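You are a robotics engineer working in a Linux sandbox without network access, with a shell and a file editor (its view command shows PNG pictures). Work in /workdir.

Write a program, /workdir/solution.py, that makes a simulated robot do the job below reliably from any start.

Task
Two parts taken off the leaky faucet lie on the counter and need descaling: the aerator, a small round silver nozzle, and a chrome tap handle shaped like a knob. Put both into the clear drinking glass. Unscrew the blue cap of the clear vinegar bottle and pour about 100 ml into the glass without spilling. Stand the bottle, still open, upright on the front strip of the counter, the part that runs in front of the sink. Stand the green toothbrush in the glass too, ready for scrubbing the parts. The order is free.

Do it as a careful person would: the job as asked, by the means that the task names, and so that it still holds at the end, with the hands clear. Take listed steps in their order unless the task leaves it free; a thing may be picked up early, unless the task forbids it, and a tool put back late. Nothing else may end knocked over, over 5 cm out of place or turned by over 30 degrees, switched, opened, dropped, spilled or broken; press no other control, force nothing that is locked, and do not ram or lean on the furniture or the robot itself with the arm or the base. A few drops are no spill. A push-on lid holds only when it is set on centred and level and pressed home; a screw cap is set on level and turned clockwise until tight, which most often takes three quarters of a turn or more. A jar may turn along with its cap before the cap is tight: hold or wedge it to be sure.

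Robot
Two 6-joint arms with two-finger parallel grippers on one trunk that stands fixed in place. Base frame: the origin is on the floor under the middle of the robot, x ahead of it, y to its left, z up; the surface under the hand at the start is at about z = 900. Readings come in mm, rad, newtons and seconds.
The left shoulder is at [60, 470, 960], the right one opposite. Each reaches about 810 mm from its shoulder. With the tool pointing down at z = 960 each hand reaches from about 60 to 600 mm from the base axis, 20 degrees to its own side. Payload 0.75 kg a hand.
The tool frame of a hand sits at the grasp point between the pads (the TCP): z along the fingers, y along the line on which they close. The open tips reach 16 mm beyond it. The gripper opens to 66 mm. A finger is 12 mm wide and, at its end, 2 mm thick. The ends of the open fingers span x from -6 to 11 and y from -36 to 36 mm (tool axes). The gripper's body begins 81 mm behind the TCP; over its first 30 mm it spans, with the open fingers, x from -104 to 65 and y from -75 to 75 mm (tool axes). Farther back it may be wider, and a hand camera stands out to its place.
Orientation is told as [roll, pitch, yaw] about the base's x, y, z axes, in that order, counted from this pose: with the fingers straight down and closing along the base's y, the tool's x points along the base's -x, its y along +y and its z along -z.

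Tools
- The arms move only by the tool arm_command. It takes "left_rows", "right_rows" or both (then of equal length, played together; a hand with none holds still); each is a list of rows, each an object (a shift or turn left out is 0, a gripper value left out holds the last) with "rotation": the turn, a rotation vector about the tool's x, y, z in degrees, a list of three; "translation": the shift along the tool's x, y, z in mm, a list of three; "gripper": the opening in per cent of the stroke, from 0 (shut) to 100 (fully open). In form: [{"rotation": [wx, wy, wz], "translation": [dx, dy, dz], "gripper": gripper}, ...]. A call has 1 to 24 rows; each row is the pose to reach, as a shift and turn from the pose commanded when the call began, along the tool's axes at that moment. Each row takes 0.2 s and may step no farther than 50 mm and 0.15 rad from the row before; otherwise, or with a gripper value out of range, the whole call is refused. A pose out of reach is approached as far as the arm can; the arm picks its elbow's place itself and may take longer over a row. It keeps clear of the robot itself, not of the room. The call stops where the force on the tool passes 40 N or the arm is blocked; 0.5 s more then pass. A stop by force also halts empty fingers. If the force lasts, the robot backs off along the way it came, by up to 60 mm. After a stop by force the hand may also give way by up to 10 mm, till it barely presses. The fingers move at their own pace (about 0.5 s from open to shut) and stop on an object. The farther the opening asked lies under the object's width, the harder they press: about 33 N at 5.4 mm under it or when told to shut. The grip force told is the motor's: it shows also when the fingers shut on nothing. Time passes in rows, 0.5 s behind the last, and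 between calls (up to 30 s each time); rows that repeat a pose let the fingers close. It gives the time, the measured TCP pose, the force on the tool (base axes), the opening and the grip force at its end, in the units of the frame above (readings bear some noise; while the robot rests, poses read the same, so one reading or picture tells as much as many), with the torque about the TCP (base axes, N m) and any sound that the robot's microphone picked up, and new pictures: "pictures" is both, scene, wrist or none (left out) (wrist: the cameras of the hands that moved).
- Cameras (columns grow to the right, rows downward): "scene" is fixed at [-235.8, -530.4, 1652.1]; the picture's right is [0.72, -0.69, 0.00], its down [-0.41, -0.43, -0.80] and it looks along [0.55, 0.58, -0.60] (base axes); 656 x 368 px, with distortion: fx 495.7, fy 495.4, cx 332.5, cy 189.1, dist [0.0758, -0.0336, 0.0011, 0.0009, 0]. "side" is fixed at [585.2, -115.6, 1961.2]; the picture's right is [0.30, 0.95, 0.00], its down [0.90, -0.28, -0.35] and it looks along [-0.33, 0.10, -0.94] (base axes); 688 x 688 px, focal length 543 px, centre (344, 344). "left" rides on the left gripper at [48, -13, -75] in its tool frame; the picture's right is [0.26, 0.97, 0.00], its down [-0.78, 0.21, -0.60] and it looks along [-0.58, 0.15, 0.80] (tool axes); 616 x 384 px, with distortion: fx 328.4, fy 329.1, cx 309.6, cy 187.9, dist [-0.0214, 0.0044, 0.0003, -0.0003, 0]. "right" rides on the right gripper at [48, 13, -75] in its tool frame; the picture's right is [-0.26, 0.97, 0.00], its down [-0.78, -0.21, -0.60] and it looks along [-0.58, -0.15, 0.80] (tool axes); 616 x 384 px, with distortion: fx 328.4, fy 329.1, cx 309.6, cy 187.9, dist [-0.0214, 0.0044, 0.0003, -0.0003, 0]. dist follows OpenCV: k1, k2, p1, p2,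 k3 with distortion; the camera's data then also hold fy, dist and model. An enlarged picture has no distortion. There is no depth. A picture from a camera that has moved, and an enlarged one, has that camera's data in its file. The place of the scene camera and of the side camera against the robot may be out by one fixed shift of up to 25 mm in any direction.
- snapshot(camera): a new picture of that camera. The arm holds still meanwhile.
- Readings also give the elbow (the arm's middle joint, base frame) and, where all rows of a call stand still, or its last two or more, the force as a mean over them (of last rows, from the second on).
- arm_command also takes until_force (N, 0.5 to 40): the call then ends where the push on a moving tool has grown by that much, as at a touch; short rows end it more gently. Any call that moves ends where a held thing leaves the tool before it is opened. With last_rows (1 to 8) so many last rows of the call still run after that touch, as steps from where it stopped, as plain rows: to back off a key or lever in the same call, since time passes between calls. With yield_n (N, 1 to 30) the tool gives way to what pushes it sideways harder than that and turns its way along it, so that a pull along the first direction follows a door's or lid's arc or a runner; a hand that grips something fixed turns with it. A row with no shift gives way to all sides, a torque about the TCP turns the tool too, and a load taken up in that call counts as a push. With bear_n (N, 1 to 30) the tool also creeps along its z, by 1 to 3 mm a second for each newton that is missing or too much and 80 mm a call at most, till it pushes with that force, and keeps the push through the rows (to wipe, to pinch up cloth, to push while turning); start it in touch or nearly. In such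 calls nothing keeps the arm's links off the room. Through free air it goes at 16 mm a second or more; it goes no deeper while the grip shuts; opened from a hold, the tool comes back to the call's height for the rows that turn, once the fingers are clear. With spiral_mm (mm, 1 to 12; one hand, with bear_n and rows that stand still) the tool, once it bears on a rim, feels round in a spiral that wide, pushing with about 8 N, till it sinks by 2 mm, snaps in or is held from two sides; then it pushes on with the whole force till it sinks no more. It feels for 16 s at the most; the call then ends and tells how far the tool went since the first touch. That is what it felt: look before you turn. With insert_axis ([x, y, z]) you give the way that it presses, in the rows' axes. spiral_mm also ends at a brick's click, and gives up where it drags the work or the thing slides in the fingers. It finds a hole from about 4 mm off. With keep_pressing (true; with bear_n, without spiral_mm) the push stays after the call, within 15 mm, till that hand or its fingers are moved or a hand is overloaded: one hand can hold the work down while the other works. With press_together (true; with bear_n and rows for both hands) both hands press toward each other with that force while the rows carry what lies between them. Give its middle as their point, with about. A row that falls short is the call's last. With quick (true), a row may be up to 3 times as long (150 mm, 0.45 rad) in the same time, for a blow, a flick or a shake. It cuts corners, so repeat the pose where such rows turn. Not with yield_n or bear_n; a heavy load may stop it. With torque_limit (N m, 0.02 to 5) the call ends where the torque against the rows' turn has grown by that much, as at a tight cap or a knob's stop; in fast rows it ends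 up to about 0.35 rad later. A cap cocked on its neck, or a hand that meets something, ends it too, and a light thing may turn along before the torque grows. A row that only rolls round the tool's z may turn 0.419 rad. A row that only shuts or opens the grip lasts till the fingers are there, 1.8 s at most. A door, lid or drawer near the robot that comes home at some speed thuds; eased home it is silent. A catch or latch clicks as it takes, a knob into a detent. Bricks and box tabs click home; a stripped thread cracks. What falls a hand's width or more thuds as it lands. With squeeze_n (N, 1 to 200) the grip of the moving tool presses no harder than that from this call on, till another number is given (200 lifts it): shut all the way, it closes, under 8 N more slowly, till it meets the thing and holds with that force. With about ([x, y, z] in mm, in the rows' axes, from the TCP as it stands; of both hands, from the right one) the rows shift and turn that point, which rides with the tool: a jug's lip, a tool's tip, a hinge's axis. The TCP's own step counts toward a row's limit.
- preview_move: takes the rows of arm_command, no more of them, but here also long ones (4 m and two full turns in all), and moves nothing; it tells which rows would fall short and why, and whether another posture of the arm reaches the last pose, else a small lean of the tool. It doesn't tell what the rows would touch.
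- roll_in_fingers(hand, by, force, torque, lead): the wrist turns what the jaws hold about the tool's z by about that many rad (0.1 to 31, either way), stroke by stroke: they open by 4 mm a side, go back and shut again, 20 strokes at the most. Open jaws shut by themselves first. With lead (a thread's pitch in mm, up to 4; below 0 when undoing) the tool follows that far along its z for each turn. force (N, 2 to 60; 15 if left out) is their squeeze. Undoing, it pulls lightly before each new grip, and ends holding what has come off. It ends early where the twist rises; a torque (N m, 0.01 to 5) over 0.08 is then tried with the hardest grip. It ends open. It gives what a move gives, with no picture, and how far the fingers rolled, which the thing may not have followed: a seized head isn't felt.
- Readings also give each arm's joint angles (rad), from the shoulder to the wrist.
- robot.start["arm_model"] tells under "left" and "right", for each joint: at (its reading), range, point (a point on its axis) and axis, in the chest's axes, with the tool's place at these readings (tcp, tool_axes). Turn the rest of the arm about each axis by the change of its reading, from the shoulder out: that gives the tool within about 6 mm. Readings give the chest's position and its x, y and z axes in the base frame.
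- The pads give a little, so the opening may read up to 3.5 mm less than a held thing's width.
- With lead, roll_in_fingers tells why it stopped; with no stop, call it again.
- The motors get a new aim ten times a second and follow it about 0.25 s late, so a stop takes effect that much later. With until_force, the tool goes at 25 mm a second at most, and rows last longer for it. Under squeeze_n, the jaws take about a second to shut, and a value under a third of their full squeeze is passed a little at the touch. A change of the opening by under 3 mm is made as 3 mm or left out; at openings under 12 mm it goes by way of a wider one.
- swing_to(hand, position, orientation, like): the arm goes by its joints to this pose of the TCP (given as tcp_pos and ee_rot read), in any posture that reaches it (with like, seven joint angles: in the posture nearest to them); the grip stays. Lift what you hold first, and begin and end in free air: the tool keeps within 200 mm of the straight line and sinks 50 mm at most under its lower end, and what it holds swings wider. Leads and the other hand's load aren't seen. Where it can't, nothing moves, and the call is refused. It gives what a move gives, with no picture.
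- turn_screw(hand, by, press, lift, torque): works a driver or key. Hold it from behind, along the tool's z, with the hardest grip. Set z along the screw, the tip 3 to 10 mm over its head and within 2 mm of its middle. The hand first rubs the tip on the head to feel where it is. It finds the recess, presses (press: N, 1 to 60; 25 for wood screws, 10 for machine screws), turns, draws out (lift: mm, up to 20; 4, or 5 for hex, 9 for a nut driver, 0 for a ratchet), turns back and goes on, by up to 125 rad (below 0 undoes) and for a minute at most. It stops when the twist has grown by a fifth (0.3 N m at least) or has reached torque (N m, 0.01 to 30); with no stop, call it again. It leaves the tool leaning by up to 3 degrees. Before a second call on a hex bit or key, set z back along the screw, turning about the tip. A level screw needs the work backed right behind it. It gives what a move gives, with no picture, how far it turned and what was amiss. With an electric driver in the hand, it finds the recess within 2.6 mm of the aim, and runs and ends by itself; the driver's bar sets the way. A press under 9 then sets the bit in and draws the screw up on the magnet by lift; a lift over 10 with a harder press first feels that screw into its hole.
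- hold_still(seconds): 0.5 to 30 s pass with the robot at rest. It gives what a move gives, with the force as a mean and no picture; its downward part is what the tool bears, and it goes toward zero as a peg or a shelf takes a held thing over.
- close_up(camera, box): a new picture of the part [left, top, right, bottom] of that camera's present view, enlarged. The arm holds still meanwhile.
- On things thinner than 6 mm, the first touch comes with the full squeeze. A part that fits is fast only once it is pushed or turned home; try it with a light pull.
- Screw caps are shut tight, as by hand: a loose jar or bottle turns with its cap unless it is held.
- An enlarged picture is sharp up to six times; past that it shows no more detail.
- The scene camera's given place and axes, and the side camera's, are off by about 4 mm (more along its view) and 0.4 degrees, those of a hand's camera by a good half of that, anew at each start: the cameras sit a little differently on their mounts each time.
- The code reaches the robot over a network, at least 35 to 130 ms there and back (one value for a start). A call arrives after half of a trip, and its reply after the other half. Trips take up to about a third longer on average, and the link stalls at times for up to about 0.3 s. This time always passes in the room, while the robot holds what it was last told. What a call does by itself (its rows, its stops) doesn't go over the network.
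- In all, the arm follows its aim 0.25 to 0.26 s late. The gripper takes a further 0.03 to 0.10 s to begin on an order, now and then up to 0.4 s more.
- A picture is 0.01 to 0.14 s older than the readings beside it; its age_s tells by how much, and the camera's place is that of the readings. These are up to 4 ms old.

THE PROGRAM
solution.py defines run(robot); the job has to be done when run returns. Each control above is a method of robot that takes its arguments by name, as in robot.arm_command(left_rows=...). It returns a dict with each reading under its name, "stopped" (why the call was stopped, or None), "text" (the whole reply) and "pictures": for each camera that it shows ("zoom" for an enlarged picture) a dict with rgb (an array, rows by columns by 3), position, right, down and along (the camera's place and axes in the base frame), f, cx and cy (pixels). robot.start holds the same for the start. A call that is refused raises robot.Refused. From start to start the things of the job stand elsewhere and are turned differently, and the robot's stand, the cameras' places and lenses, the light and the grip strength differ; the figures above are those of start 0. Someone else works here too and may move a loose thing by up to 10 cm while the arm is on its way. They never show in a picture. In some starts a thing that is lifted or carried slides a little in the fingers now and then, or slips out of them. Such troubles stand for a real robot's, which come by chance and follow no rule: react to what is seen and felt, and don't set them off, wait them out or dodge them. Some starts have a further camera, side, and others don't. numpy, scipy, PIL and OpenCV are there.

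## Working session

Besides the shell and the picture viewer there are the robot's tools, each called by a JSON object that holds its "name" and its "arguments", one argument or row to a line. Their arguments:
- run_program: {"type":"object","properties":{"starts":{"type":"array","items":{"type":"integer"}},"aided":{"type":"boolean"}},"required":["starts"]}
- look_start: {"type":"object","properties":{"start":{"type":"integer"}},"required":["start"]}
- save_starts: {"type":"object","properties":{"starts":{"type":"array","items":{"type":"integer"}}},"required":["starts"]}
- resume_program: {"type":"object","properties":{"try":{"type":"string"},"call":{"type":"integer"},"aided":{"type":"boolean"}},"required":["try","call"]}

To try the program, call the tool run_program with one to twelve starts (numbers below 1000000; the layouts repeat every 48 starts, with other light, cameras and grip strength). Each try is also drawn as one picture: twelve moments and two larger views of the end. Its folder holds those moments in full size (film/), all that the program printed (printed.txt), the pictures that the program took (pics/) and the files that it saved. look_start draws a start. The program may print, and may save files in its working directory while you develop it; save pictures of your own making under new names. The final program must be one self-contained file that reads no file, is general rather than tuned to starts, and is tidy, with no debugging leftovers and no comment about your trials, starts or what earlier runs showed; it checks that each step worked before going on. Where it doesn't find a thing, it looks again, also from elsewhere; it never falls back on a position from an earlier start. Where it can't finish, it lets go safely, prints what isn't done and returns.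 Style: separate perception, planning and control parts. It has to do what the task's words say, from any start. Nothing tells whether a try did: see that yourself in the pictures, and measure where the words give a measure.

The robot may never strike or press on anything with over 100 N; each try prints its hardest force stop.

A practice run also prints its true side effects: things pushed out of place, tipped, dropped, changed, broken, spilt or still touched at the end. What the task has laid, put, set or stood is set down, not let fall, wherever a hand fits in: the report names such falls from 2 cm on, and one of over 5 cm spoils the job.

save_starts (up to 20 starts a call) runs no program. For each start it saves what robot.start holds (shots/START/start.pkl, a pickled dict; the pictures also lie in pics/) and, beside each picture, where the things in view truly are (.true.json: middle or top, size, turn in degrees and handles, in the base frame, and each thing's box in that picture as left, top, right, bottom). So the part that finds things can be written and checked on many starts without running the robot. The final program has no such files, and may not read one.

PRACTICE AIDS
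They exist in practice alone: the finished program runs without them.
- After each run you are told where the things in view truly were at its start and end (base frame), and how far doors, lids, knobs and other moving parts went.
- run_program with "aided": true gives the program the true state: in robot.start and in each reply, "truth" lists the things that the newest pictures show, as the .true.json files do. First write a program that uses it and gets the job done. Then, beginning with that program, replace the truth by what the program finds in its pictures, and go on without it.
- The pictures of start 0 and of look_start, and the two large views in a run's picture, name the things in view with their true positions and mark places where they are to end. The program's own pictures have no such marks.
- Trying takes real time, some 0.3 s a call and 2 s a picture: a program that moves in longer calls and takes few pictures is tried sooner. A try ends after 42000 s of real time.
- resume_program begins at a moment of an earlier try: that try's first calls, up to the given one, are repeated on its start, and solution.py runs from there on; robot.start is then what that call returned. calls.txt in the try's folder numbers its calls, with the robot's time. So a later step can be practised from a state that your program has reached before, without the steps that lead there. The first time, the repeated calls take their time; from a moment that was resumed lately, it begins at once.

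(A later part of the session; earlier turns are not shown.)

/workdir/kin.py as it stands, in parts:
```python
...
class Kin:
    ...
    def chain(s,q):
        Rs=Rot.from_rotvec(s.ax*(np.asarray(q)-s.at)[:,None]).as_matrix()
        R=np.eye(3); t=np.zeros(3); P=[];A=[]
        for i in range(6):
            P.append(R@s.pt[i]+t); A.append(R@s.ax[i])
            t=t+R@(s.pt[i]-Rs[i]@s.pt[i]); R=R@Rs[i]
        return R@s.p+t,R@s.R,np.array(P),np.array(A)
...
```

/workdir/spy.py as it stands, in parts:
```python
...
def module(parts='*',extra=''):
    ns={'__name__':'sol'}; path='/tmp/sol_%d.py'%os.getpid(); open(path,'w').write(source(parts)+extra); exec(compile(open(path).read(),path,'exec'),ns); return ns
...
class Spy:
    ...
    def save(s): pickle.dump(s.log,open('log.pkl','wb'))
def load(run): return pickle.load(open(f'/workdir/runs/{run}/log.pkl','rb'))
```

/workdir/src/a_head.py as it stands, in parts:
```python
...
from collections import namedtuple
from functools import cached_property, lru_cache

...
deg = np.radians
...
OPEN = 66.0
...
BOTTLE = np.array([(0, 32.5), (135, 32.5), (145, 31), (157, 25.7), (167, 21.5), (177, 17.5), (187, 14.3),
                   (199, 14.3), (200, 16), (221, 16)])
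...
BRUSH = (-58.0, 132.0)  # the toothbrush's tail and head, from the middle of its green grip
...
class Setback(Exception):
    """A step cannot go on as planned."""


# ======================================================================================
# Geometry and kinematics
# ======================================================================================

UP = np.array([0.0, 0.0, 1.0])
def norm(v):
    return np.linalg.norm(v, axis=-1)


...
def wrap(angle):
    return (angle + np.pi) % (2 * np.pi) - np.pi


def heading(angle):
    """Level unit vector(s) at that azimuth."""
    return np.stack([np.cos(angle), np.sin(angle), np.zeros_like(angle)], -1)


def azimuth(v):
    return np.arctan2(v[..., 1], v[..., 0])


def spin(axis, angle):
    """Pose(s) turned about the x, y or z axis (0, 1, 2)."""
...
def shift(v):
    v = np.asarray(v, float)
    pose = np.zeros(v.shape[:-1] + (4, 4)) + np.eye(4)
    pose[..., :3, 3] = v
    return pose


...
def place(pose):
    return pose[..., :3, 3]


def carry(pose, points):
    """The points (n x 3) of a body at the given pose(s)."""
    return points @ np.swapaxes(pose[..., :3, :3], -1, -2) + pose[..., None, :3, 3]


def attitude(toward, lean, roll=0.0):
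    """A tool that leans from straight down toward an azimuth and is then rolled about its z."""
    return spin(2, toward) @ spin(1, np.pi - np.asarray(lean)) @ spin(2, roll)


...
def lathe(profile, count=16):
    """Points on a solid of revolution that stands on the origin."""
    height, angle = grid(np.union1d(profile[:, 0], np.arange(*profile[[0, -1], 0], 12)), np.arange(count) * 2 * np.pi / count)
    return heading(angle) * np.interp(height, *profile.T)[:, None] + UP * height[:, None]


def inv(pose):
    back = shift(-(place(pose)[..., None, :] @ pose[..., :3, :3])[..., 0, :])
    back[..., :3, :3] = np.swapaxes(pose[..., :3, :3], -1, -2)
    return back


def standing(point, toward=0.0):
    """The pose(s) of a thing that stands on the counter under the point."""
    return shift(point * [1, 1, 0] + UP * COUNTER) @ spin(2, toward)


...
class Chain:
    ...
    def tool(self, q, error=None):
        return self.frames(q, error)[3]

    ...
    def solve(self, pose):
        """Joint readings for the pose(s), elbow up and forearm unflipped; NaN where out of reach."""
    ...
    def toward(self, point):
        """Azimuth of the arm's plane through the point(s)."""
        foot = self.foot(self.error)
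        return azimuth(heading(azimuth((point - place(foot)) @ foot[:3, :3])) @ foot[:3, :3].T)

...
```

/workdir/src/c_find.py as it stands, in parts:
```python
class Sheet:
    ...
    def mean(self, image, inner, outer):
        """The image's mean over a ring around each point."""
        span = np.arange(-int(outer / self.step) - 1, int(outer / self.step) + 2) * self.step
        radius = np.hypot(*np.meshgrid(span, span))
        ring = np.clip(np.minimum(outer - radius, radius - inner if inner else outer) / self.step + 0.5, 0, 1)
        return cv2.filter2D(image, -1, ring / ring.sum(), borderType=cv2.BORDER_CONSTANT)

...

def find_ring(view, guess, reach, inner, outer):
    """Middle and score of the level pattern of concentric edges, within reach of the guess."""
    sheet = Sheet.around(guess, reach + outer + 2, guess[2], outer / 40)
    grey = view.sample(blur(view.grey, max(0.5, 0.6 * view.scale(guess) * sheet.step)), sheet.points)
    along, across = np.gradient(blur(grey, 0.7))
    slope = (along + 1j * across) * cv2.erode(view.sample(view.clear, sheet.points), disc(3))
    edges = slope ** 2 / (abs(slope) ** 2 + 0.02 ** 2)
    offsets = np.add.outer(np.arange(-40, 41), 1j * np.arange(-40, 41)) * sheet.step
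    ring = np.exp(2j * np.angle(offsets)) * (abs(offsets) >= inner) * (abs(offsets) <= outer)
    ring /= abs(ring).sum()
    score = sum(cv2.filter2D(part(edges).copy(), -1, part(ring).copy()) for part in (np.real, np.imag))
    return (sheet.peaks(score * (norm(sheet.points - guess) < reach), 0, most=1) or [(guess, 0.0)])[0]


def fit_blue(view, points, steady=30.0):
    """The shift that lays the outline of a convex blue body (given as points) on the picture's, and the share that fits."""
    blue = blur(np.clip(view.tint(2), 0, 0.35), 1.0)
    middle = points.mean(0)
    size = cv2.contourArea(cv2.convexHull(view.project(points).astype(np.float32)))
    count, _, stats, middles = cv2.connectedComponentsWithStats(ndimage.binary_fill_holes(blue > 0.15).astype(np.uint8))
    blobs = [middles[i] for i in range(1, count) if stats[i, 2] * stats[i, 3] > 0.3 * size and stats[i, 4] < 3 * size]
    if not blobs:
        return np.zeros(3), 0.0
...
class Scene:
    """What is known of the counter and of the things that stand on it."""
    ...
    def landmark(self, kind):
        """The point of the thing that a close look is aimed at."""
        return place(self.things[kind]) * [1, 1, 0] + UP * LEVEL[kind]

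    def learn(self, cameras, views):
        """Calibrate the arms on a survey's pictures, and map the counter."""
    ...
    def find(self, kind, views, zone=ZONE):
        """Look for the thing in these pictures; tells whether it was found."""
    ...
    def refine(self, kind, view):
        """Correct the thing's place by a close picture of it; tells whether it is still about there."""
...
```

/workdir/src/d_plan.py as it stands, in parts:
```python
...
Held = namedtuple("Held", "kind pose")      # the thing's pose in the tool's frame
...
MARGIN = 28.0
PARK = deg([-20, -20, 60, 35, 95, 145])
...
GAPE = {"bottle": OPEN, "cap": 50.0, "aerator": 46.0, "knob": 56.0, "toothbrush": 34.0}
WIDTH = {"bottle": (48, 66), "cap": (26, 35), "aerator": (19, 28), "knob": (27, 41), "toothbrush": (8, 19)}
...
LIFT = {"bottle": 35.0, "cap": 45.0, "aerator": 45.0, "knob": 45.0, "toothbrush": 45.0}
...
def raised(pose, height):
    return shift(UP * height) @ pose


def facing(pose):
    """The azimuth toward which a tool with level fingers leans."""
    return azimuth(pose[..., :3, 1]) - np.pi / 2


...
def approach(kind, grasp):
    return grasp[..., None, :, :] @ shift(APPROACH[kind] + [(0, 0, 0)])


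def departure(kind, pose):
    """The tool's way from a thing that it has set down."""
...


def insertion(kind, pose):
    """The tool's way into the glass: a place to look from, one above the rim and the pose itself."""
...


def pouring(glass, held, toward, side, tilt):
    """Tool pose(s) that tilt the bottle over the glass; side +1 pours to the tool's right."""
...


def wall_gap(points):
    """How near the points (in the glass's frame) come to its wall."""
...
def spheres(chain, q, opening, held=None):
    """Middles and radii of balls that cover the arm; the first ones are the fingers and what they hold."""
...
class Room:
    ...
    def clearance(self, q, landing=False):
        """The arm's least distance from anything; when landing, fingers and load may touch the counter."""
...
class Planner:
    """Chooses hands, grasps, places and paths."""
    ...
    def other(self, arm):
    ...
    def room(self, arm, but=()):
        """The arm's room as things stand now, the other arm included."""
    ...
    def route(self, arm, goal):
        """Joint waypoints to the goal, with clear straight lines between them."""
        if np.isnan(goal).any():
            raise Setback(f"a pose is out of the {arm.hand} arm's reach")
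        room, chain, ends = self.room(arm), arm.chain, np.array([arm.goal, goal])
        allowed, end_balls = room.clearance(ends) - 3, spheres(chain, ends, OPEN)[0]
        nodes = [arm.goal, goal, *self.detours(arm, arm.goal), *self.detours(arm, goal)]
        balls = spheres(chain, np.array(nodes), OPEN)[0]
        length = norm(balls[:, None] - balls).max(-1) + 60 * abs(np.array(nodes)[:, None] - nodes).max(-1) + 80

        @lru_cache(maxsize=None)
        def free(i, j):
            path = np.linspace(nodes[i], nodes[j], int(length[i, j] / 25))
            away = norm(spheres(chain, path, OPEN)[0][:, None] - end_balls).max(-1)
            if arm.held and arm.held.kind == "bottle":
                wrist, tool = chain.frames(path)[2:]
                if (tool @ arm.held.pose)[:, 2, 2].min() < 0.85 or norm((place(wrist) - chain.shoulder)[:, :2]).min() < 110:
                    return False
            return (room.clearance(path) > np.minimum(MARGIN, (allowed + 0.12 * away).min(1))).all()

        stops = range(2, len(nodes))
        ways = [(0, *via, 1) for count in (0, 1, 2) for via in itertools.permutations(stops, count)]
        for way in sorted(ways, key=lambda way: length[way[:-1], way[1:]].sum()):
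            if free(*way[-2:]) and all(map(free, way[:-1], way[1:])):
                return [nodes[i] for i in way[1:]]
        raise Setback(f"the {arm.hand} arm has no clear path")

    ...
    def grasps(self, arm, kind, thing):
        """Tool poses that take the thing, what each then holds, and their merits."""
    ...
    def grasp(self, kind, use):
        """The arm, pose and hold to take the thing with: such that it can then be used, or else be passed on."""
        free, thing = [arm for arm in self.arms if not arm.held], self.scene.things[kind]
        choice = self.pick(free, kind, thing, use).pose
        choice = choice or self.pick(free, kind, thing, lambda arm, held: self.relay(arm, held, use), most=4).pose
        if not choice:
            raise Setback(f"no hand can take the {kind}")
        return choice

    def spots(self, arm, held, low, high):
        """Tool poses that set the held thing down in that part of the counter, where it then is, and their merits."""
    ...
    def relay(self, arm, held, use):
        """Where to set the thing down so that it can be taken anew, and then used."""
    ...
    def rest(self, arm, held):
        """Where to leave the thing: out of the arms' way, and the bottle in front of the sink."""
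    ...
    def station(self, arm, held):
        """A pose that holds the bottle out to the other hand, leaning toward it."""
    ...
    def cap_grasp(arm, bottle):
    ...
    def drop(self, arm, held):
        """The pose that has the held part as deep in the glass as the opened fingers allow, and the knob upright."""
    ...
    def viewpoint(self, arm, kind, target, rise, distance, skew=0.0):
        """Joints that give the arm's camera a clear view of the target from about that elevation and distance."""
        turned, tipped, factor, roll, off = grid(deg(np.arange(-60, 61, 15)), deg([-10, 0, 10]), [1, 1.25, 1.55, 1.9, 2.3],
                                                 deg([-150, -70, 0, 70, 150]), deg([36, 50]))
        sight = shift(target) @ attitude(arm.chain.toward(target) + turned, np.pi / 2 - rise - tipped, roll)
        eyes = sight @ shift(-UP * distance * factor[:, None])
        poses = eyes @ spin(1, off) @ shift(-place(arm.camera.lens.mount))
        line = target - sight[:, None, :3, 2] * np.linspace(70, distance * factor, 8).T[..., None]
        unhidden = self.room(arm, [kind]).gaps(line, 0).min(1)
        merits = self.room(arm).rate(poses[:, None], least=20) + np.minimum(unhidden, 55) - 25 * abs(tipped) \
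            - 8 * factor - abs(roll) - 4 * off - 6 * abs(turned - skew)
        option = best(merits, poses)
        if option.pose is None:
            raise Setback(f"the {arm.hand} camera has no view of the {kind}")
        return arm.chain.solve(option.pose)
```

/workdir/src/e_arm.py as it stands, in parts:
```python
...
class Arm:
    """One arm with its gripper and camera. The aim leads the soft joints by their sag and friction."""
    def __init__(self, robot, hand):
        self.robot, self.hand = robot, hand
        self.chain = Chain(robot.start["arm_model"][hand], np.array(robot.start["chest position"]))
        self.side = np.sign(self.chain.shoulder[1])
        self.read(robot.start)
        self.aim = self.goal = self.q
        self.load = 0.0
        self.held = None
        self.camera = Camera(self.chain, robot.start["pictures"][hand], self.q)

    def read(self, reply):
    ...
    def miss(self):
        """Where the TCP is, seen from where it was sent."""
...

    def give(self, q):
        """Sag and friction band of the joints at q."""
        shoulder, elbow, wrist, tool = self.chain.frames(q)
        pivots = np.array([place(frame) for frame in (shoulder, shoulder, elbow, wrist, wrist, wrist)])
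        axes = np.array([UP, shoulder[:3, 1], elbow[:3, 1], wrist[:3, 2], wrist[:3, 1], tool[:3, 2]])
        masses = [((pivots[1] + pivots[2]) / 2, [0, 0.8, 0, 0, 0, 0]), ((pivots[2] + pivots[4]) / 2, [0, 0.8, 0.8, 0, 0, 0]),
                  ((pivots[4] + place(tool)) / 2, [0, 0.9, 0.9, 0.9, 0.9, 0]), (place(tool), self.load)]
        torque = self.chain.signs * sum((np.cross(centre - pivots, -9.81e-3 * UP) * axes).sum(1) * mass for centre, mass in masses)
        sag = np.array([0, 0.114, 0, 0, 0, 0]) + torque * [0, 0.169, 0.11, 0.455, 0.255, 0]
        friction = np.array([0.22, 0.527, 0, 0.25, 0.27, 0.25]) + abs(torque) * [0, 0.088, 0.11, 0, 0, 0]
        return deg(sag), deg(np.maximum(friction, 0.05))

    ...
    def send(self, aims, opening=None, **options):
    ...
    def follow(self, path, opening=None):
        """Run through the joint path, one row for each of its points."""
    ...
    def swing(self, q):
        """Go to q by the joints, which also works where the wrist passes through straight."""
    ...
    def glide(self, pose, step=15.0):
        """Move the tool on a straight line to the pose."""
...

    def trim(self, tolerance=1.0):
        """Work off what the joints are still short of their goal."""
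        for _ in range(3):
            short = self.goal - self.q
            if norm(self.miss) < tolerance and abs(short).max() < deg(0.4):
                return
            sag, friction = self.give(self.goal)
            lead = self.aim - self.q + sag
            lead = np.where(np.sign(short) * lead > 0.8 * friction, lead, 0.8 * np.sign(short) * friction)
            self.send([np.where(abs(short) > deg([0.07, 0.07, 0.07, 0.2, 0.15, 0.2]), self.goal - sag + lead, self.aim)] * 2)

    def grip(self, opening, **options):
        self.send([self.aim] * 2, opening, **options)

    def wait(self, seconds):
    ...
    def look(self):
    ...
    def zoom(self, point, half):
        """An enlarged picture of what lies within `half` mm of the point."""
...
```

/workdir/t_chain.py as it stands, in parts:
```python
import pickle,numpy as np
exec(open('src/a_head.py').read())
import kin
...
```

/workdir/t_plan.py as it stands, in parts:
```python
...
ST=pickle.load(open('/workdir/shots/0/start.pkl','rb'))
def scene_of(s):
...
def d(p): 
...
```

```bash
cd /workdir && export OMP_NUM_THREADS=1 OPENBLAS_NUM_THREADS=1; python - <<'E'
from t_plan import *
for s in (18,19,41):
    sc=scene_of(s); r=types.SimpleNamespace(start=ST); arms=L,R=[Arm(r,h) for h in('left','right')]; P=Planner(sc,arms)
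    for k in('bottle','aerator','knob'): del sc.things[k]
    print(s,sc.edge,place(sc.things['toothbrush']),np.degrees(azimuth(sc.things['toothbrush'][:3,0])))
    poses,helds,m=P.grasps(L,'toothbrush',sc.things['toothbrush']); seen=set()
    for i in np.argsort(-m):
        if m[i]==-np.inf: break
        key=d(poses[i]).split()[1]
        if key in seen: continue
        seen.add(key); h=Held('toothbrush',helds[i]); t=time.time()
        po,th,me=P.spots(L,h,(sc.edge+45,-270),(sc.edge+220,330)); reach=np.where(me>-np.inf,norm(place(th)-R.chain.shoulder),9999); j=reach.argmin()
        o=P.relay(L,h,P.stand)
        print('  ',key,'%.0f'%m[i],'best reach %.0f'%reach[j],place(th[j]),'relay %.0f'%o.merit,'%.1fs'%(time.time()-t))
E
```

```text
18 395.0 [473.2 268.  900. ] 63.0
   lean0 28 best reach 679 [440.  90. 900.] relay -inf 0.1s
   lean-10 26 best reach 755 [440. 180. 900.] relay -inf 0.1s
   lean10 26 best reach 655 [440.  60. 900.] relay -inf 0.1s
   lean-20 24 best reach 807 [440. 240. 900.] relay -inf 0.1s
   lean20 24 best reach 607 [440.   0. 900.] relay -8 0.1s
   lean-30 22 best reach 861 [440. 300. 900.] relay -inf 0.1s
   lean30 22 best reach 562 [440. -60. 900.] relay -3 0.1s
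   lean40 20 best reach 541 [440. -90. 900.] relay 4 0.1s
   lean-31 13 best reach 834 [440. 270. 900.] relay -inf 0.1s
   lean31 13 best reach 562 [440. -60. 900.] relay 7 0.2s
   lean41 11 best reach 541 [440. -90. 900.] relay 10 0.2s
   lean-40 11 best reach 9999 [ 440. -270.  900.] relay -inf 0.0s
   lean-41 2 best reach 9999 [ 440. -270.  900.] relay -inf 0.0s
19 395.0 [564.4 288.5 900. ] 65.0
   lean-10 20 best reach 755 [440. 180. 900.] relay -inf 0.1s
   lean0 19 best reach 679 [440.  90. 900.] relay -27 0.0s
   lean-20 18 best reach 807 [440. 240. 900.] relay -inf 0.1s
   lean10 17 best reach 631 [440.  30. 900.] relay -5 0.1s
   lean-30 16 best reach 861 [440. 300. 900.] relay -inf 0.2s
   lean20 15 best reach 584 [440. -30. 900.] relay 1 0.2s
   lean31 13 best reach 562 [440. -60. 900.] relay 5 0.2s
   lean-31 13 best reach 834 [440. 270. 900.] relay -inf 0.2s
   lean30 12 best reach 562 [440. -60. 900.] relay -9 0.2s
   lean41 11 best reach 541 [440. -90. 900.] relay 8 0.2s
   lean40 11 best reach 541 [440. -90. 900.] relay 4 0.1s
   lean-40 5 best reach 9999 [ 440. -270.  900.] relay -inf 0.0s
   lean-41 2 best reach 9999 [ 440. -270.  900.] relay -inf 0.0s
41 445.0 [557.1 314.3 900. ] -167.0
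   lean0 27 best reach 757 [490. 150. 900.] relay -inf 0.1s
   lean10 26 best reach 709 [490.  90. 900.] relay -inf 0.1s
   lean20 24 best reach 662 [490.  30. 900.] relay -inf 0.1s
   lean30 22 best reach 640 [490.   0. 900.] relay -25 0.1s
   lean40 19 best reach 597 [490. -60. 900.] relay -6 0.1s
   lean-10 16 best reach 807 [490. 210. 900.] relay -inf 0.1s
   lean31 15 best reach 618 [490. -30. 900.] relay -inf 0.1s
   lean41 11 best reach 597 [490. -60. 900.] relay -inf 0.1s
   lean-20 -1 best reach 807 [490. 210. 900.] relay -inf 0.1s
```

```bash
cd /workdir && sed -i 's/self.relay(arm, held, use), most=4)/self.relay(arm, held, use))/' src/d_plan.py && export OMP_NUM_THREADS=1 OPENBLAS_NUM_THREADS=1; python t_plan.py 18 19 41; python - <<'E'
from t_plan import *
sc=scene_of(35); r=types.SimpleNamespace(start=ST); arms=L,R=[Arm(r,h) for h in('left','right')]; P=Planner(sc,arms)
del sc.things['bottle']
po,he,m=P.grasps(R,'aerator',sc.things['aerator'])
for i in np.argsort(-m)[:150]:
    if abs(wrap(facing(po[i])-R.chain.toward(place(sc.things['aerator']))))<.1: print(d(po[i]),m[i],P.drop(R,Held('aerator',he[i])).merit)
print(norm(place(sc.things['glass'])-R.chain.shoulder), R.chain.upper,R.chain.fore,R.chain.hand)
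E
```

```text
18 12s bo:r 26/27 st54 rest64 ae:r 20/5 z992 l50 kn:r 15/16 z979 l50 RELAY2 to:r 22/17
19 10s RELAY21 bo:r 28/24 st54 rest82 ae:r 2/23 z977 l20 kn:r 21/24 z967 l20 RELAY8 to:r 18/26
41 7s bo:r 24/24 st54 rest78 ae:r 26/16 z992 l45 kn:r 19/18 z974 l45 RELAY7 to:r 20/25
az37 lean0 28.0 -inf
az37 lean10 26.603736598404538 -inf
az37 lean20 25.207473196809072 -inf
az37 lean30 23.81120979521361 -inf
az37 lean40 19.14707440744313 -inf
az37 lean50 2.5702609484617893 -inf
az37 lean60 -inf -inf
715.2807910184642 305.8238872292352 300.0698918585469 199.8037036693764
```

```bash
cd /workdir && python - <<'E'
s=open('src/e_arm.py').read()
s=s.replace('''        self.load = 0.0
        self.held = None
''','''        self.held = None
''')
s=s.replace('''    def give(self, q):''','''    def holds(self, kind):
        return bool(self.held) and self.held.kind == kind

    def give(self, q):''')
s=s.replace("(place(tool), self.load)]","(place(tool), 0.38 * self.holds(\"bottle\"))]")
s=s.replace('''    def grip(self, opening, **options):
        self.send([self.aim] * 2, opening, **options)
''','''    def sink(self, most, step=3.0):
        """Lower the tool till it stays behind its goal, as on touching; tells whether it did within `most` mm."""
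        for _ in range(int(np.ceil(most / step))):
            self.glide(raised(self.chain.tool(self.goal), -step))
            if self.miss[2] > 4:
                return True
        return False

    def land(self, pose):
        """Come down on the counter at the pose, and ease off again."""
        self.glide(raised(pose, 7), 8)
        self.trim()
        if self.miss[2] > 5:
            raise Setback(f"something is under the {self.hand} hand")
        if not self.sink(30):
            raise Setback(f"the {self.hand} hand did not meet the counter")
        self.glide(raised(self.chain.tool(self.goal), self.miss[2]))

    def grip(self, opening):
        self.send([self.aim] * 2, opening)

    def release(self, opening):
        self.held = None
        self.grip(opening)
        self.wait(0.5)

    def check_hold(self):
        low, high = WIDTH[self.held.kind]
        if not low < self.width < high:
            raise Setback(f"the {self.hand} hand has no hold on the {self.held.kind}")
''')
open('src/e_arm.py','w').write(s)
E
cat > src/f_job.py <<'E'


# ======================================================================================
# The job
# ======================================================================================

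READY = deg([0, -20, 60, 0, 100, 0])
SURVEY = deg([(45, -20, 70, -40, 90, -120), (85, 10, 60, -60, 80, -150), (55, -10, 50, -10, 50, -160), (55, -5, 40, 30, 75, 120),
              (55, -25, 55, -5, 80, 150), (30, -20, 95, 25, 45, 130), (5, 10, 45, 50, 75, 155), (0, -25, 45, 30, 100, 135)])
LOOK_SIZE = {"bottle": 45, "glass": 62, "aerator": 36, "knob": 42, "toothbrush": 62}


def need(option, what):
    if option.pose is None:
        raise Setback(f"there is no room to {what}")
    return option.pose


class Job:
    """The steps of the job. Each raises Setback where it fails, and can then be begun anew."""

    def __init__(self, robot):
        self.arms = [Arm(robot, hand) for hand in ("left", "right")]
        self.scene = Scene()
        self.planner = Planner(self.scene, self.arms)

    # Getting about

    def go(self, arm, q):
        if abs(arm.goal - q).max() > 1e-3:
            for via in self.planner.route(arm, q):
                if arm.holds("bottle"):
                    count = int(max(abs(via - arm.goal).max() / 0.07, norm(place(arm.chain.tool(via) - arm.pose)) / 20)) + 2
                    arm.follow(np.linspace(arm.goal, via, count)[1:])
                else:
                    arm.swing(via)

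    def reach(self, arm, pose):
        self.go(arm, arm.chain.solve(pose))

    def park(self, arm):
        if not arm.held:
            self.go(arm, PARK)

    # Finding things

    def survey(self):
        """Look the counter over from high above, calibrate the arms and find everything."""
        views = []
        for arm in self.arms:
            arm.swing(READY)
        for arm in self.arms:
            for q in (*SURVEY, PARK):
                arm.swing(q)
                views.append(arm.look())
        self.scene.learn([arm.camera for arm in self.arms], views)

    def look_over(self):
        """Pictures of the whole counter from the hands that are free."""
        views = []
        for arm in self.arms:
            if not arm.held:
                self.park(self.planner.other(arm))
                for q in (*SURVEY, PARK):
                    with suppress(NoPath):
                        if self.planner.room(arm).clearance(q) > 2 * MARGIN:
                            self.go(arm, q)
                            views.append(arm.look())
        return views

    def search(self, kind):
        """Find a thing that is not where it was."""
        views = []
        for _ in range(2):
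            views += self.look_over()
            if self.scene.find(kind, views):
                return
        raise Setback(f"the {kind} is nowhere to be seen")

    def sight(self, arm, kind):
        """Take a close look at the thing; gives how it has moved from where it was believed, or None if it is gone."""
        before = self.scene.things[kind]
        arm.trim()
        if self.scene.refine(kind, arm.zoom(self.scene.landmark(kind), LOOK_SIZE[kind])):
            return self.scene.things[kind] @ inv(before)
        return None

    # Picking and placing

    def home_in(self, arm, kind, way, looks):
        """Go along the way but for its last pose, correcting it by looks at the thing; gives the way, or None if it moved."""
        self.reach(arm, way[0])
        for index in range(len(way) - 1):
            if index:
                arm.glide(way[index], 12)
            if index < looks:
                moved = self.sight(arm, kind)
                if moved is None or norm(place(moved @ way[-1] - way[-1])) > 12:
                    arm.glide(way[0])
                    if moved is None:
                        self.search(kind)
                    return None
                way = moved @ way
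        return way

    def take(self, kind, use):
        """Pick the thing up, unless it turns out to have moved."""
        if kind not in self.scene.things:
            self.search(kind)
        arm, grasp, held = self.planner.grasp(kind, use)
        self.park(self.planner.other(arm))
        arm.grip(GAPE[kind])
        way = self.home_in(arm, kind, approach(kind, grasp), looks=2)
        if way is None:
            return
        arm.trim()
        if kind in ("aerator", "toothbrush"):
            arm.land(way[-1])
            arm.glide(raised(arm.chain.tool(arm.goal), 1.5))
        else:
            arm.glide(way[-1], 6)
        arm.grip(0)
        arm.held = held
        arm.check_hold()
        del self.scene.things[kind]
        arm.glide(raised(way[-1], LIFT[kind]), 8)
        arm.check_hold()

    def put(self, arm, pose):
        kind = arm.held.kind
        self.reach(arm, raised(pose, LIFT[kind]))
        arm.check_hold()
        arm.land(pose)
        pose = shift(place(arm.pose) - place(pose)) @ pose
        thing = pose @ arm.held.pose
        self.scene.things[kind] = standing(place(thing), azimuth(thing[:3, 0]))
        arm.release(GAPE[kind])
        for stage in departure(kind, pose)[1:]:
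            arm.glide(stage, 8)

    def fetch(self, kind, use):
        """The arm that holds the thing such that it can use it; the thing is passed on over the counter if need be."""
        for _ in range(7):
            arm = next((arm for arm in self.arms if arm.holds(kind)), None)
            if arm is None:
                self.take(kind, use)
            elif use(arm, arm.held).pose is None:
                self.put(arm, need(self.planner.relay(arm, arm.held, use), f"pass the {kind} on"))
            else:
                return arm
        raise Setback(f"the {kind} could not be taken")

    def bring(self, kind, use):
        """Bring the thing over the glass; gives the arm and its way into the glass."""
        for _ in range(4):
            arm = self.fetch(kind, use)
            self.park(self.planner.other(arm))
            way = self.home_in(arm, "glass", insertion(kind, use(arm, arm.held).pose), looks=2)
            if way is not None:
                arm.check_hold()
                return arm, way
        raise Setback("the glass does not stay in its place")

    # The steps

    def uncap(self):
        holder = self.fetch("bottle", self.planner.pour)
        turner = self.planner.other(holder)
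        self.park(turner)
        self.reach(holder, need(self.planner.station(holder, holder.held), "open the bottle"))
        holder.trim()
        turner.grip(GAPE["cap"])
        self.reach(turner, self.planner.cap_grasp(turner, holder.pose @ holder.held.pose) @ shift(-UP * 55))
        for back in (25, 0):
            turner.trim()
            self.sight_held(holder, turner, BLUE_TOP)
            grasp = self.planner.cap_grasp(turner, holder.pose @ holder.held.pose)
            turner.glide(grasp @ shift(-UP * 25), 10)
        for stroke in range(4):
            turner.screw(grasp @ shift(-UP * (25 if stroke == 0 else 0)), 2.4)
            turner.glide(grasp @ spin(2, 2.4), 6)
            turner.trim()
            turner.grip(0)
            turner.held = Held("cap", shift(UP * 18) @ spin(1, np.pi))
            turner.check_hold()
            turner.screw(grasp @ shift(-UP * 2.5), -2.6)
            if self.comes_off(holder, turner):
                self.scene.capped = False
                turner.glide(turner.chain.tool(turner.goal) @ shift(-UP * 35), 8)
                turner.check_hold()
                return
            turner.glide(grasp @ shift(-UP * 2.5) @ spin(2, -2.6), 5)
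            turner.release(GAPE["cap"])
        raise Setback("the cap does not come off")

    @staticmethod
    def comes_off(holder, turner):
        """Pull lightly at the cap, and tell whether it leaves the bottle."""
        holder.wait(0.5)
        before = norm(place(turner.pose - holder.pose))
        turner.glide(turner.chain.tool(turner.goal) @ shift(-UP * 14), 4)
        holder.wait(0.5)
        return norm(place(turner.pose - holder.pose)) - before > 8

    @staticmethod
    def sight_held(holder, watcher, blue):
        """Correct where the bottle's top is in the holder's hand, by the other hand's camera."""
        bottle = holder.pose @ holder.held.pose
        points = carry(bottle, blue)
        moved, share = fit_blue(watcher.zoom(points.mean(0), 45), points)
        if share < 0.35:
            raise Setback("the bottle's top is not to be seen")
        holder.held = Held("bottle", inv(holder.pose) @ shift(moved) @ bottle)

    def leave(self, kind):
        """Set the thing down for good, if a hand holds it."""
        for arm in self.arms:
            if arm.holds(kind):
                self.park(self.planner.other(arm))
                self.put(arm, need(self.planner.rest(arm, arm.held), f"set the {kind} down"))

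    def tilt(self, arm, plan, start, end, step=deg(5)):
        tilts = np.linspace(start, end, int(abs(end - start) / step) + 2)[1:]
        arm.follow(arm.chain.solve(pouring(self.scene.things["glass"], arm.held, *plan, tilts)))

    def pour(self):
        arm = self.fetch("bottle", self.planner.pour)
        watcher = self.planner.other(arm)
        plan = self.planner.pour(arm, arm.held).pose
        self.park(watcher)
        self.reach(arm, raised(pouring(self.scene.things["glass"], arm.held, *plan, 0.0), 10))
        self.tilt(arm, plan, 0, deg(45))
        watcher.grip(OPEN)
        target = place(self.scene.things["glass"]) + UP * 70
        self.go(watcher, self.planner.viewpoint(watcher, "glass", target, deg(35), 220))
        self.sight(watcher, "glass")
        self.sight_held(arm, watcher, BLUE_COLLAR)
        POUR_TEST(self, arm, watcher, plan, target)
        self.park(watcher)

    def drop(self, kind):
        arm, way = self.bring(kind, self.planner.drop)
        arm.glide(way[-1], 6)
        arm.release(arm.width + 9)
        arm.glide(way[1], 8)
        arm.glide(way[0])
        arm.zoom(self.scene.landmark("glass") - UP * 60, 70)

    def stand_brush(self):
        arm, way = self.bring("toothbrush", self.planner.stand)
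        BRUSH_TEST(self, arm, way)

    def recover(self):
        pass


def run(robot):
    job = Job(robot)
    job.survey()
    job.uncap()
    job.leave("cap")
    job.pour()
    job.leave("bottle")
    job.drop("aerator")
    job.drop("knob")
    job.stand_brush()
    for arm in job.arms:
        job.park(arm)
E
python - <<'E'
s=open('src/e_arm.py').read()
s=s.replace('''    def trim(self''','''    def screw(self, pose, roll):
        """Glide to the pose rolled about its z by that angle, the long way round if need be."""
        start = self.chain.tool(self.goal)
        first = azimuth((inv(pose) @ start)[:3, 0])
        shares = np.linspace(0, 1, int(abs(roll - first) / 0.13) + 2)[1:]
        self.follow(self.chain.solve(shift(place(start - pose) * (1 - shares[:, None])) @ pose @ spin(2, first + shares * (roll - first))))

    def trim(self''')
open('src/e_arm.py','w').write(s)
s=open('src/a_head.py').read()
s=s.replace('''    """A step cannot go on as planned."""
''','''    """A step cannot go on as planned."""


class NoPath(Setback):
    """An arm cannot get to where it was to go; it has not moved."""
''').replace("from functools","from contextlib import suppress\nfrom functools")
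open('src/a_head.py','w').write(s)
s=open('src/d_plan.py').read()
s=s.replace('''raise Setback(f"a pose is out of the {arm.hand}''','''raise NoPath(f"a pose is out of the {arm.hand}''').replace('''raise Setback(f"the {arm.hand} arm has no clear''','''raise NoPath(f"the {arm.hand} arm has no clear''').replace('''raise Setback(f"the {arm.hand} camera has no''','''raise NoPath(f"the {arm.hand} camera has no''')
open('src/d_plan.py','w').write(s)
E
cat > trace.py <<'E'
"""dev: wraps the program's methods so that they log"""
import functools,time,numpy as np
def instrument(ns,out,spy=None):
    depth=[0]
    def say(*a): print(' '*depth[0]+' '.join(map(str,a)),file=out,flush=True)
    ns['say']=say
    def short(x):
        if isinstance(x,np.ndarray):
            if x.shape==(4,4): return 'P%s'%x[:3,3].round(0).astype(int).tolist()
            if x.shape==(6,): return 'q%s'%np.degrees(x).round().astype(int).tolist()
            if x.size<=4: return str(x.round(2).tolist())
            return 'arr'
        if isinstance(x,(float,np.floating)): return '%.2f'%x
        if hasattr(x,'hand') and isinstance(x.hand,str): return x.hand[0].upper()
        if isinstance(x,(tuple,list)): return '('+' '.join(map(short,x[:4]))+')'
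        if isinstance(x,(str,int,bool,np.bool_)) or x is None: return str(x)
        return ''
    def wrap(f,name,enter,after=None):
        @functools.wraps(f)
        def g(*a,**k):
            head=name+' '+' '.join(filter(None,map(short,a)))
            if enter: say('#%d'%(spy.calls if spy else 0),head)
            depth[0]+=1
            try: r=f(*a,**k)
            except Exception as e:
                depth[0]-=1; say('!!',name,type(e).__name__,e); raise
            depth[0]-=1
            if not enter: say('#%d'%(spy.calls if spy else 0),head,'->',short(r) if r is not None else '',after(*a) if after else '')
            return r
        return g
    def patch(cls,names,enter,after=None):
        for n in names.split():
            if n not in ns[cls].__dict__: continue
            raw=ns[cls].__dict__[n]; st=isinstance(raw,staticmethod)
            g=wrap(raw.__func__ if st else raw,n,enter,after); setattr(ns[cls],n,staticmethod(g) if st else g)
    patch('Job','survey look_over search take put bring uncap leave pour drop stand_brush recover bout line_up inspect give_up',True)
    patch('Job','comes_off sight_brush probe',False)
    patch('Arm','follow swing trim grip sink',False,lambda a,*r:'t=%.0f miss %s w=%.1f'%(a.clock,a.miss.round(1).tolist(),a.width))
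    patch('Scene','find refine',False,lambda s,k,*r:short(s.things.get(k))+(' yaw %.0f'%np.degrees(ns['azimuth'](s.things[k][:3,0])) if k in s.things else ''))
    if 'Gauge' in ns: patch('Gauge','read wet',False)
    for n in('fit_blue','find_ring'): ns[n]=wrap(ns[n],n,False)
E
cat > devrun.py <<'E'
import sys; sys.path.insert(0,'/workdir')
from spy import *; import importlib.util
def instrument(*a):
    ns={}; exec(open('/workdir/trace.py').read(),ns); return ns['instrument'](*a)
def go(robot,old=None,upto=0,extra=''):
    r=Spy(robot,load(old) if old else None,upto); ns=module(extra=open('/workdir/'+extra).read() if extra else ''); out=open('log.txt','w'); instrument(ns,out,r)
    try: ns['run'](r)
    except End: pass
    except Exception: traceback.print_exc(file=out); print(traceback.format_exc()[-600:])
    finally: r.save()
    return ns
E
mv trace.py tracer.py; sed -i 's/trace.py/tracer.py/' devrun.py
cat > x1.py <<'E'

def POUR_TEST(job,arm,watcher,plan,target):
    t=deg(45); c=target-UP*15
    def to(x,step=deg(5)):
        nonlocal t
        job.tilt(arm,plan,t,deg(x),step); t=deg(x)
    home=watcher.goal
    def tour():
        for e in (20,50):
            try: job.go(watcher,job.planner.viewpoint(watcher,'glass',target,deg(e),220)); watcher.zoom(c,66)
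            except NoPath: pass
        job.go(watcher,home); watcher.zoom(c,66)
    tour(); to(62); watcher.zoom(c,66)
    for x in TILTS:
        to(x); say('TILT',x,np.degrees(np.arccos((arm.pose@arm.held.pose)[2,2])))
        for i in range(4): watcher.zoom(c,66); arm.wait(.6)
        to(62); watcher.zoom(c,66); arm.wait(2); watcher.zoom(c,66)
    tour(); to(0)
TILTS=(78,83,86.5)
def BRUSH_TEST(job,arm,way):
    w=job.planner.other(arm); g=place(job.scene.things['glass'])
    w.grip(OPEN)
    job.go(w,job.planner.viewpoint(w,'glass',g+UP*170,deg(20),260)); w.look(); w.zoom(g+UP*230,120); w.zoom(g+UP*50,70)
    plane=arm.chain.toward(g)
    for k in range(4):
        d=shift(heading(plane+k*np.pi/2)*20); arm.glide(d@way[1],8); arm.trim(); arm.glide(raised(d@way[2],62),8); arm.trim()
        hit=arm.sink(72,4); z=carry(arm.pose@arm.held.pose,np.array([(BRUSH[1],0,7.)]))[0]; say('PROBE',k,hit,z-g); w.zoom(g+UP*60,80)
        if z[2]<930: break
        arm.glide(raised(d@way[2],80),8)
    arm.glide(raised(arm.chain.tool(arm.goal),arm.miss[2]+1))
    arm.release(34); w.zoom(g+UP*100,120)
    arm.glide(departure('toothbrush',arm.chain.tool(arm.goal))[1],6); arm.wait(2); w.zoom(g+UP*100,120)
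E
cat > solution.py <<'E'
import sys; sys.path.insert(0,'/workdir')
import devrun
def run(robot): devrun.go(robot,extra='x1.py')
E
export OMP_NUM_THREADS=1 OPENBLAS_NUM_THREADS=1; python - <<'E'
from t_plan import *
# survey path heights and pour clearance
a=Arm(types.SimpleNamespace(start=ST),'left'); S=[READY,*SURVEY,PARK]
for p,q in zip(S,S[1:]):
    m,r=spheres(a.chain,np.linspace(p,q,20),66); print('%.0f'%(m[...,:-10,2]-r[:-10]).min(),end=' ')
held=Held('bottle',inv(shift(UP*120)@attitude(0.,np.pi/2)@shift((0,0,14))))
G=standing(np.zeros(3)); print()
for t in range(0,101,10):
    T=pouring(G,held,0.,1,deg(t)); pts=carry(inv(G)@T@held.pose,lathe(BOTTLE,64)); m,r=spheres(a.chain,READY,54); m=carry(inv(G)@T@inv(a.chain.tool(READY)),m[:-10])
    print(t,'%.0f'%wall_gap(pts),'low %.0f'%pts[:,2].min(),'hand %.0f %.0f'%(min(wall_gap(p[None])-x for p,x in zip(m,r)),(m[:,2]-r[:-10]).min()))
E
```

```text
1290 1223 1223 1394 1396 1207 1207 1287 1347 
0 20 low 37 hand 31 87
10 33 low 21 hand 21 73
20 40 low 12 hand 22 63
30 41 low 9 hand 30 58
40 36 low 3 hand 36 47
50 26 low 6 hand 40 41
60 13 low 17 hand 41 34
70 16 low 44 hand 45 41
80 14 low 74 hand 43 50
90 15 low 110 hand 43 64
100 15 low 121 hand 43 79
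```

```bash
cd /workdir && sed -i 's/^POUR = .*/POUR = np.array([(0, 76, 150), (30, 45, 126), (45, 28, 92), (60, 14, 48), (70, 14, 28), (80, 14, 22), (100, 14, 17)], float)/' src/d_plan.py && export OMP_NUM_THREADS=1 OPENBLAS_NUM_THREADS=1; python -c "
import spy; spy.module(extra=open('x1.py').read())"
```

```text
(no output)
```

{"name": "run_program", "arguments": {
  "starts": [0]
}}

```text
start 0: the program ran to its end; ended at 397 s after 298 calls; force stops 0; side effects: toothbrush is still touched; picture: runs/024_start0/film.png
truly, at the start (base frame, mm): aerator middle [295.0, -256.0, 905.0], turned 157.0 degrees; glass middle [434.0, -65.0, 955.0], turned -43.0 degrees; cold tap handle middle [427.0, -187.0, 924.0], turned 129.0 degrees; vinegar bottle middle [413.0, 64.0, 1009.0], turned -51.0 degrees; counter front strip top [385.0, -100.0, 900.0], turned -90.0 degrees; toothbrush middle [345.0, 217.0, 908.0], turned 114.0 degrees; scrubbing brush middle [560.0, 388.0, 942.0], turned -87.0 degrees; vinegar bottle cap middle [413.0, 64.0, 1113.0], turned -51.0 degrees
truly, at the end (base frame, mm): aerator middle [445.0, -54.0, 921.0], turned 168.0 degrees; glass middle [434.0, -65.0, 955.0], turned -43.0 degrees; cold tap handle middle [431.0, -66.0, 947.0], turned 45.0 degrees; vinegar bottle middle [457.0, 113.0, 1009.0], turned -48.0 degrees; counter front strip top [385.0, -100.0, 900.0], turned -90.0 degrees; toothbrush middle [345.0, 217.0, 1012.0], turned 115.0 degrees; scrubbing brush middle [560.0, 388.0, 942.0], turned -87.0 degrees; sink stopper middle [725.0, 285.0, 913.0], turned -90.0 degrees; sponge middle [715.0, 390.0, 916.0]
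truly, parts that move: right sink cupboard door turns from 0 (shut) to 100 (open) degrees: 0 at the start, 0 to 0 on the way, 0 at the end; spout outlet turns from 0 (shut) to 0 (open) degrees: 0 at the start, 0 to 0 on the way, 0 at the end; swing spout turns from -60 (shut) to 60 (open) degrees: 17 at the start, 17 to 17 on the way, 17 at the end; left sink cupboard door turns from 0 (shut) to 100 (open) degrees: 0 at the start, 0 to 0 on the way, 0 at the end
  File "/tmp/sol_5613.py", line 1207, in swing
    self.finish(self.robot.swing_to(hand=self.hand, position=place(pose).tolist(), orientation=angles.tolist(),
                ~~~~~~~~~~~~~~~~~~~^^^^^^^^^^^^^^^^^^^^^^^^^^^^^^^^^^^^^^^^^^^^^^^^^^^^^^^^^^^^^^^^^^^^^^^^^^^^
                                    like=np.insert(aim, 2, 0).tolist()), aim)
                                    ^^^^^^^^^^^^^^^^^^^^^^^^^^^^^^^^^^^
  File "/workdir/spy.py", line 26, in call
    if isinstance(r,str): raise s.Refused(r)
                          ^^^^^^^^^^^^^^^^^^
Refused: it found no way there; nothing moved
```

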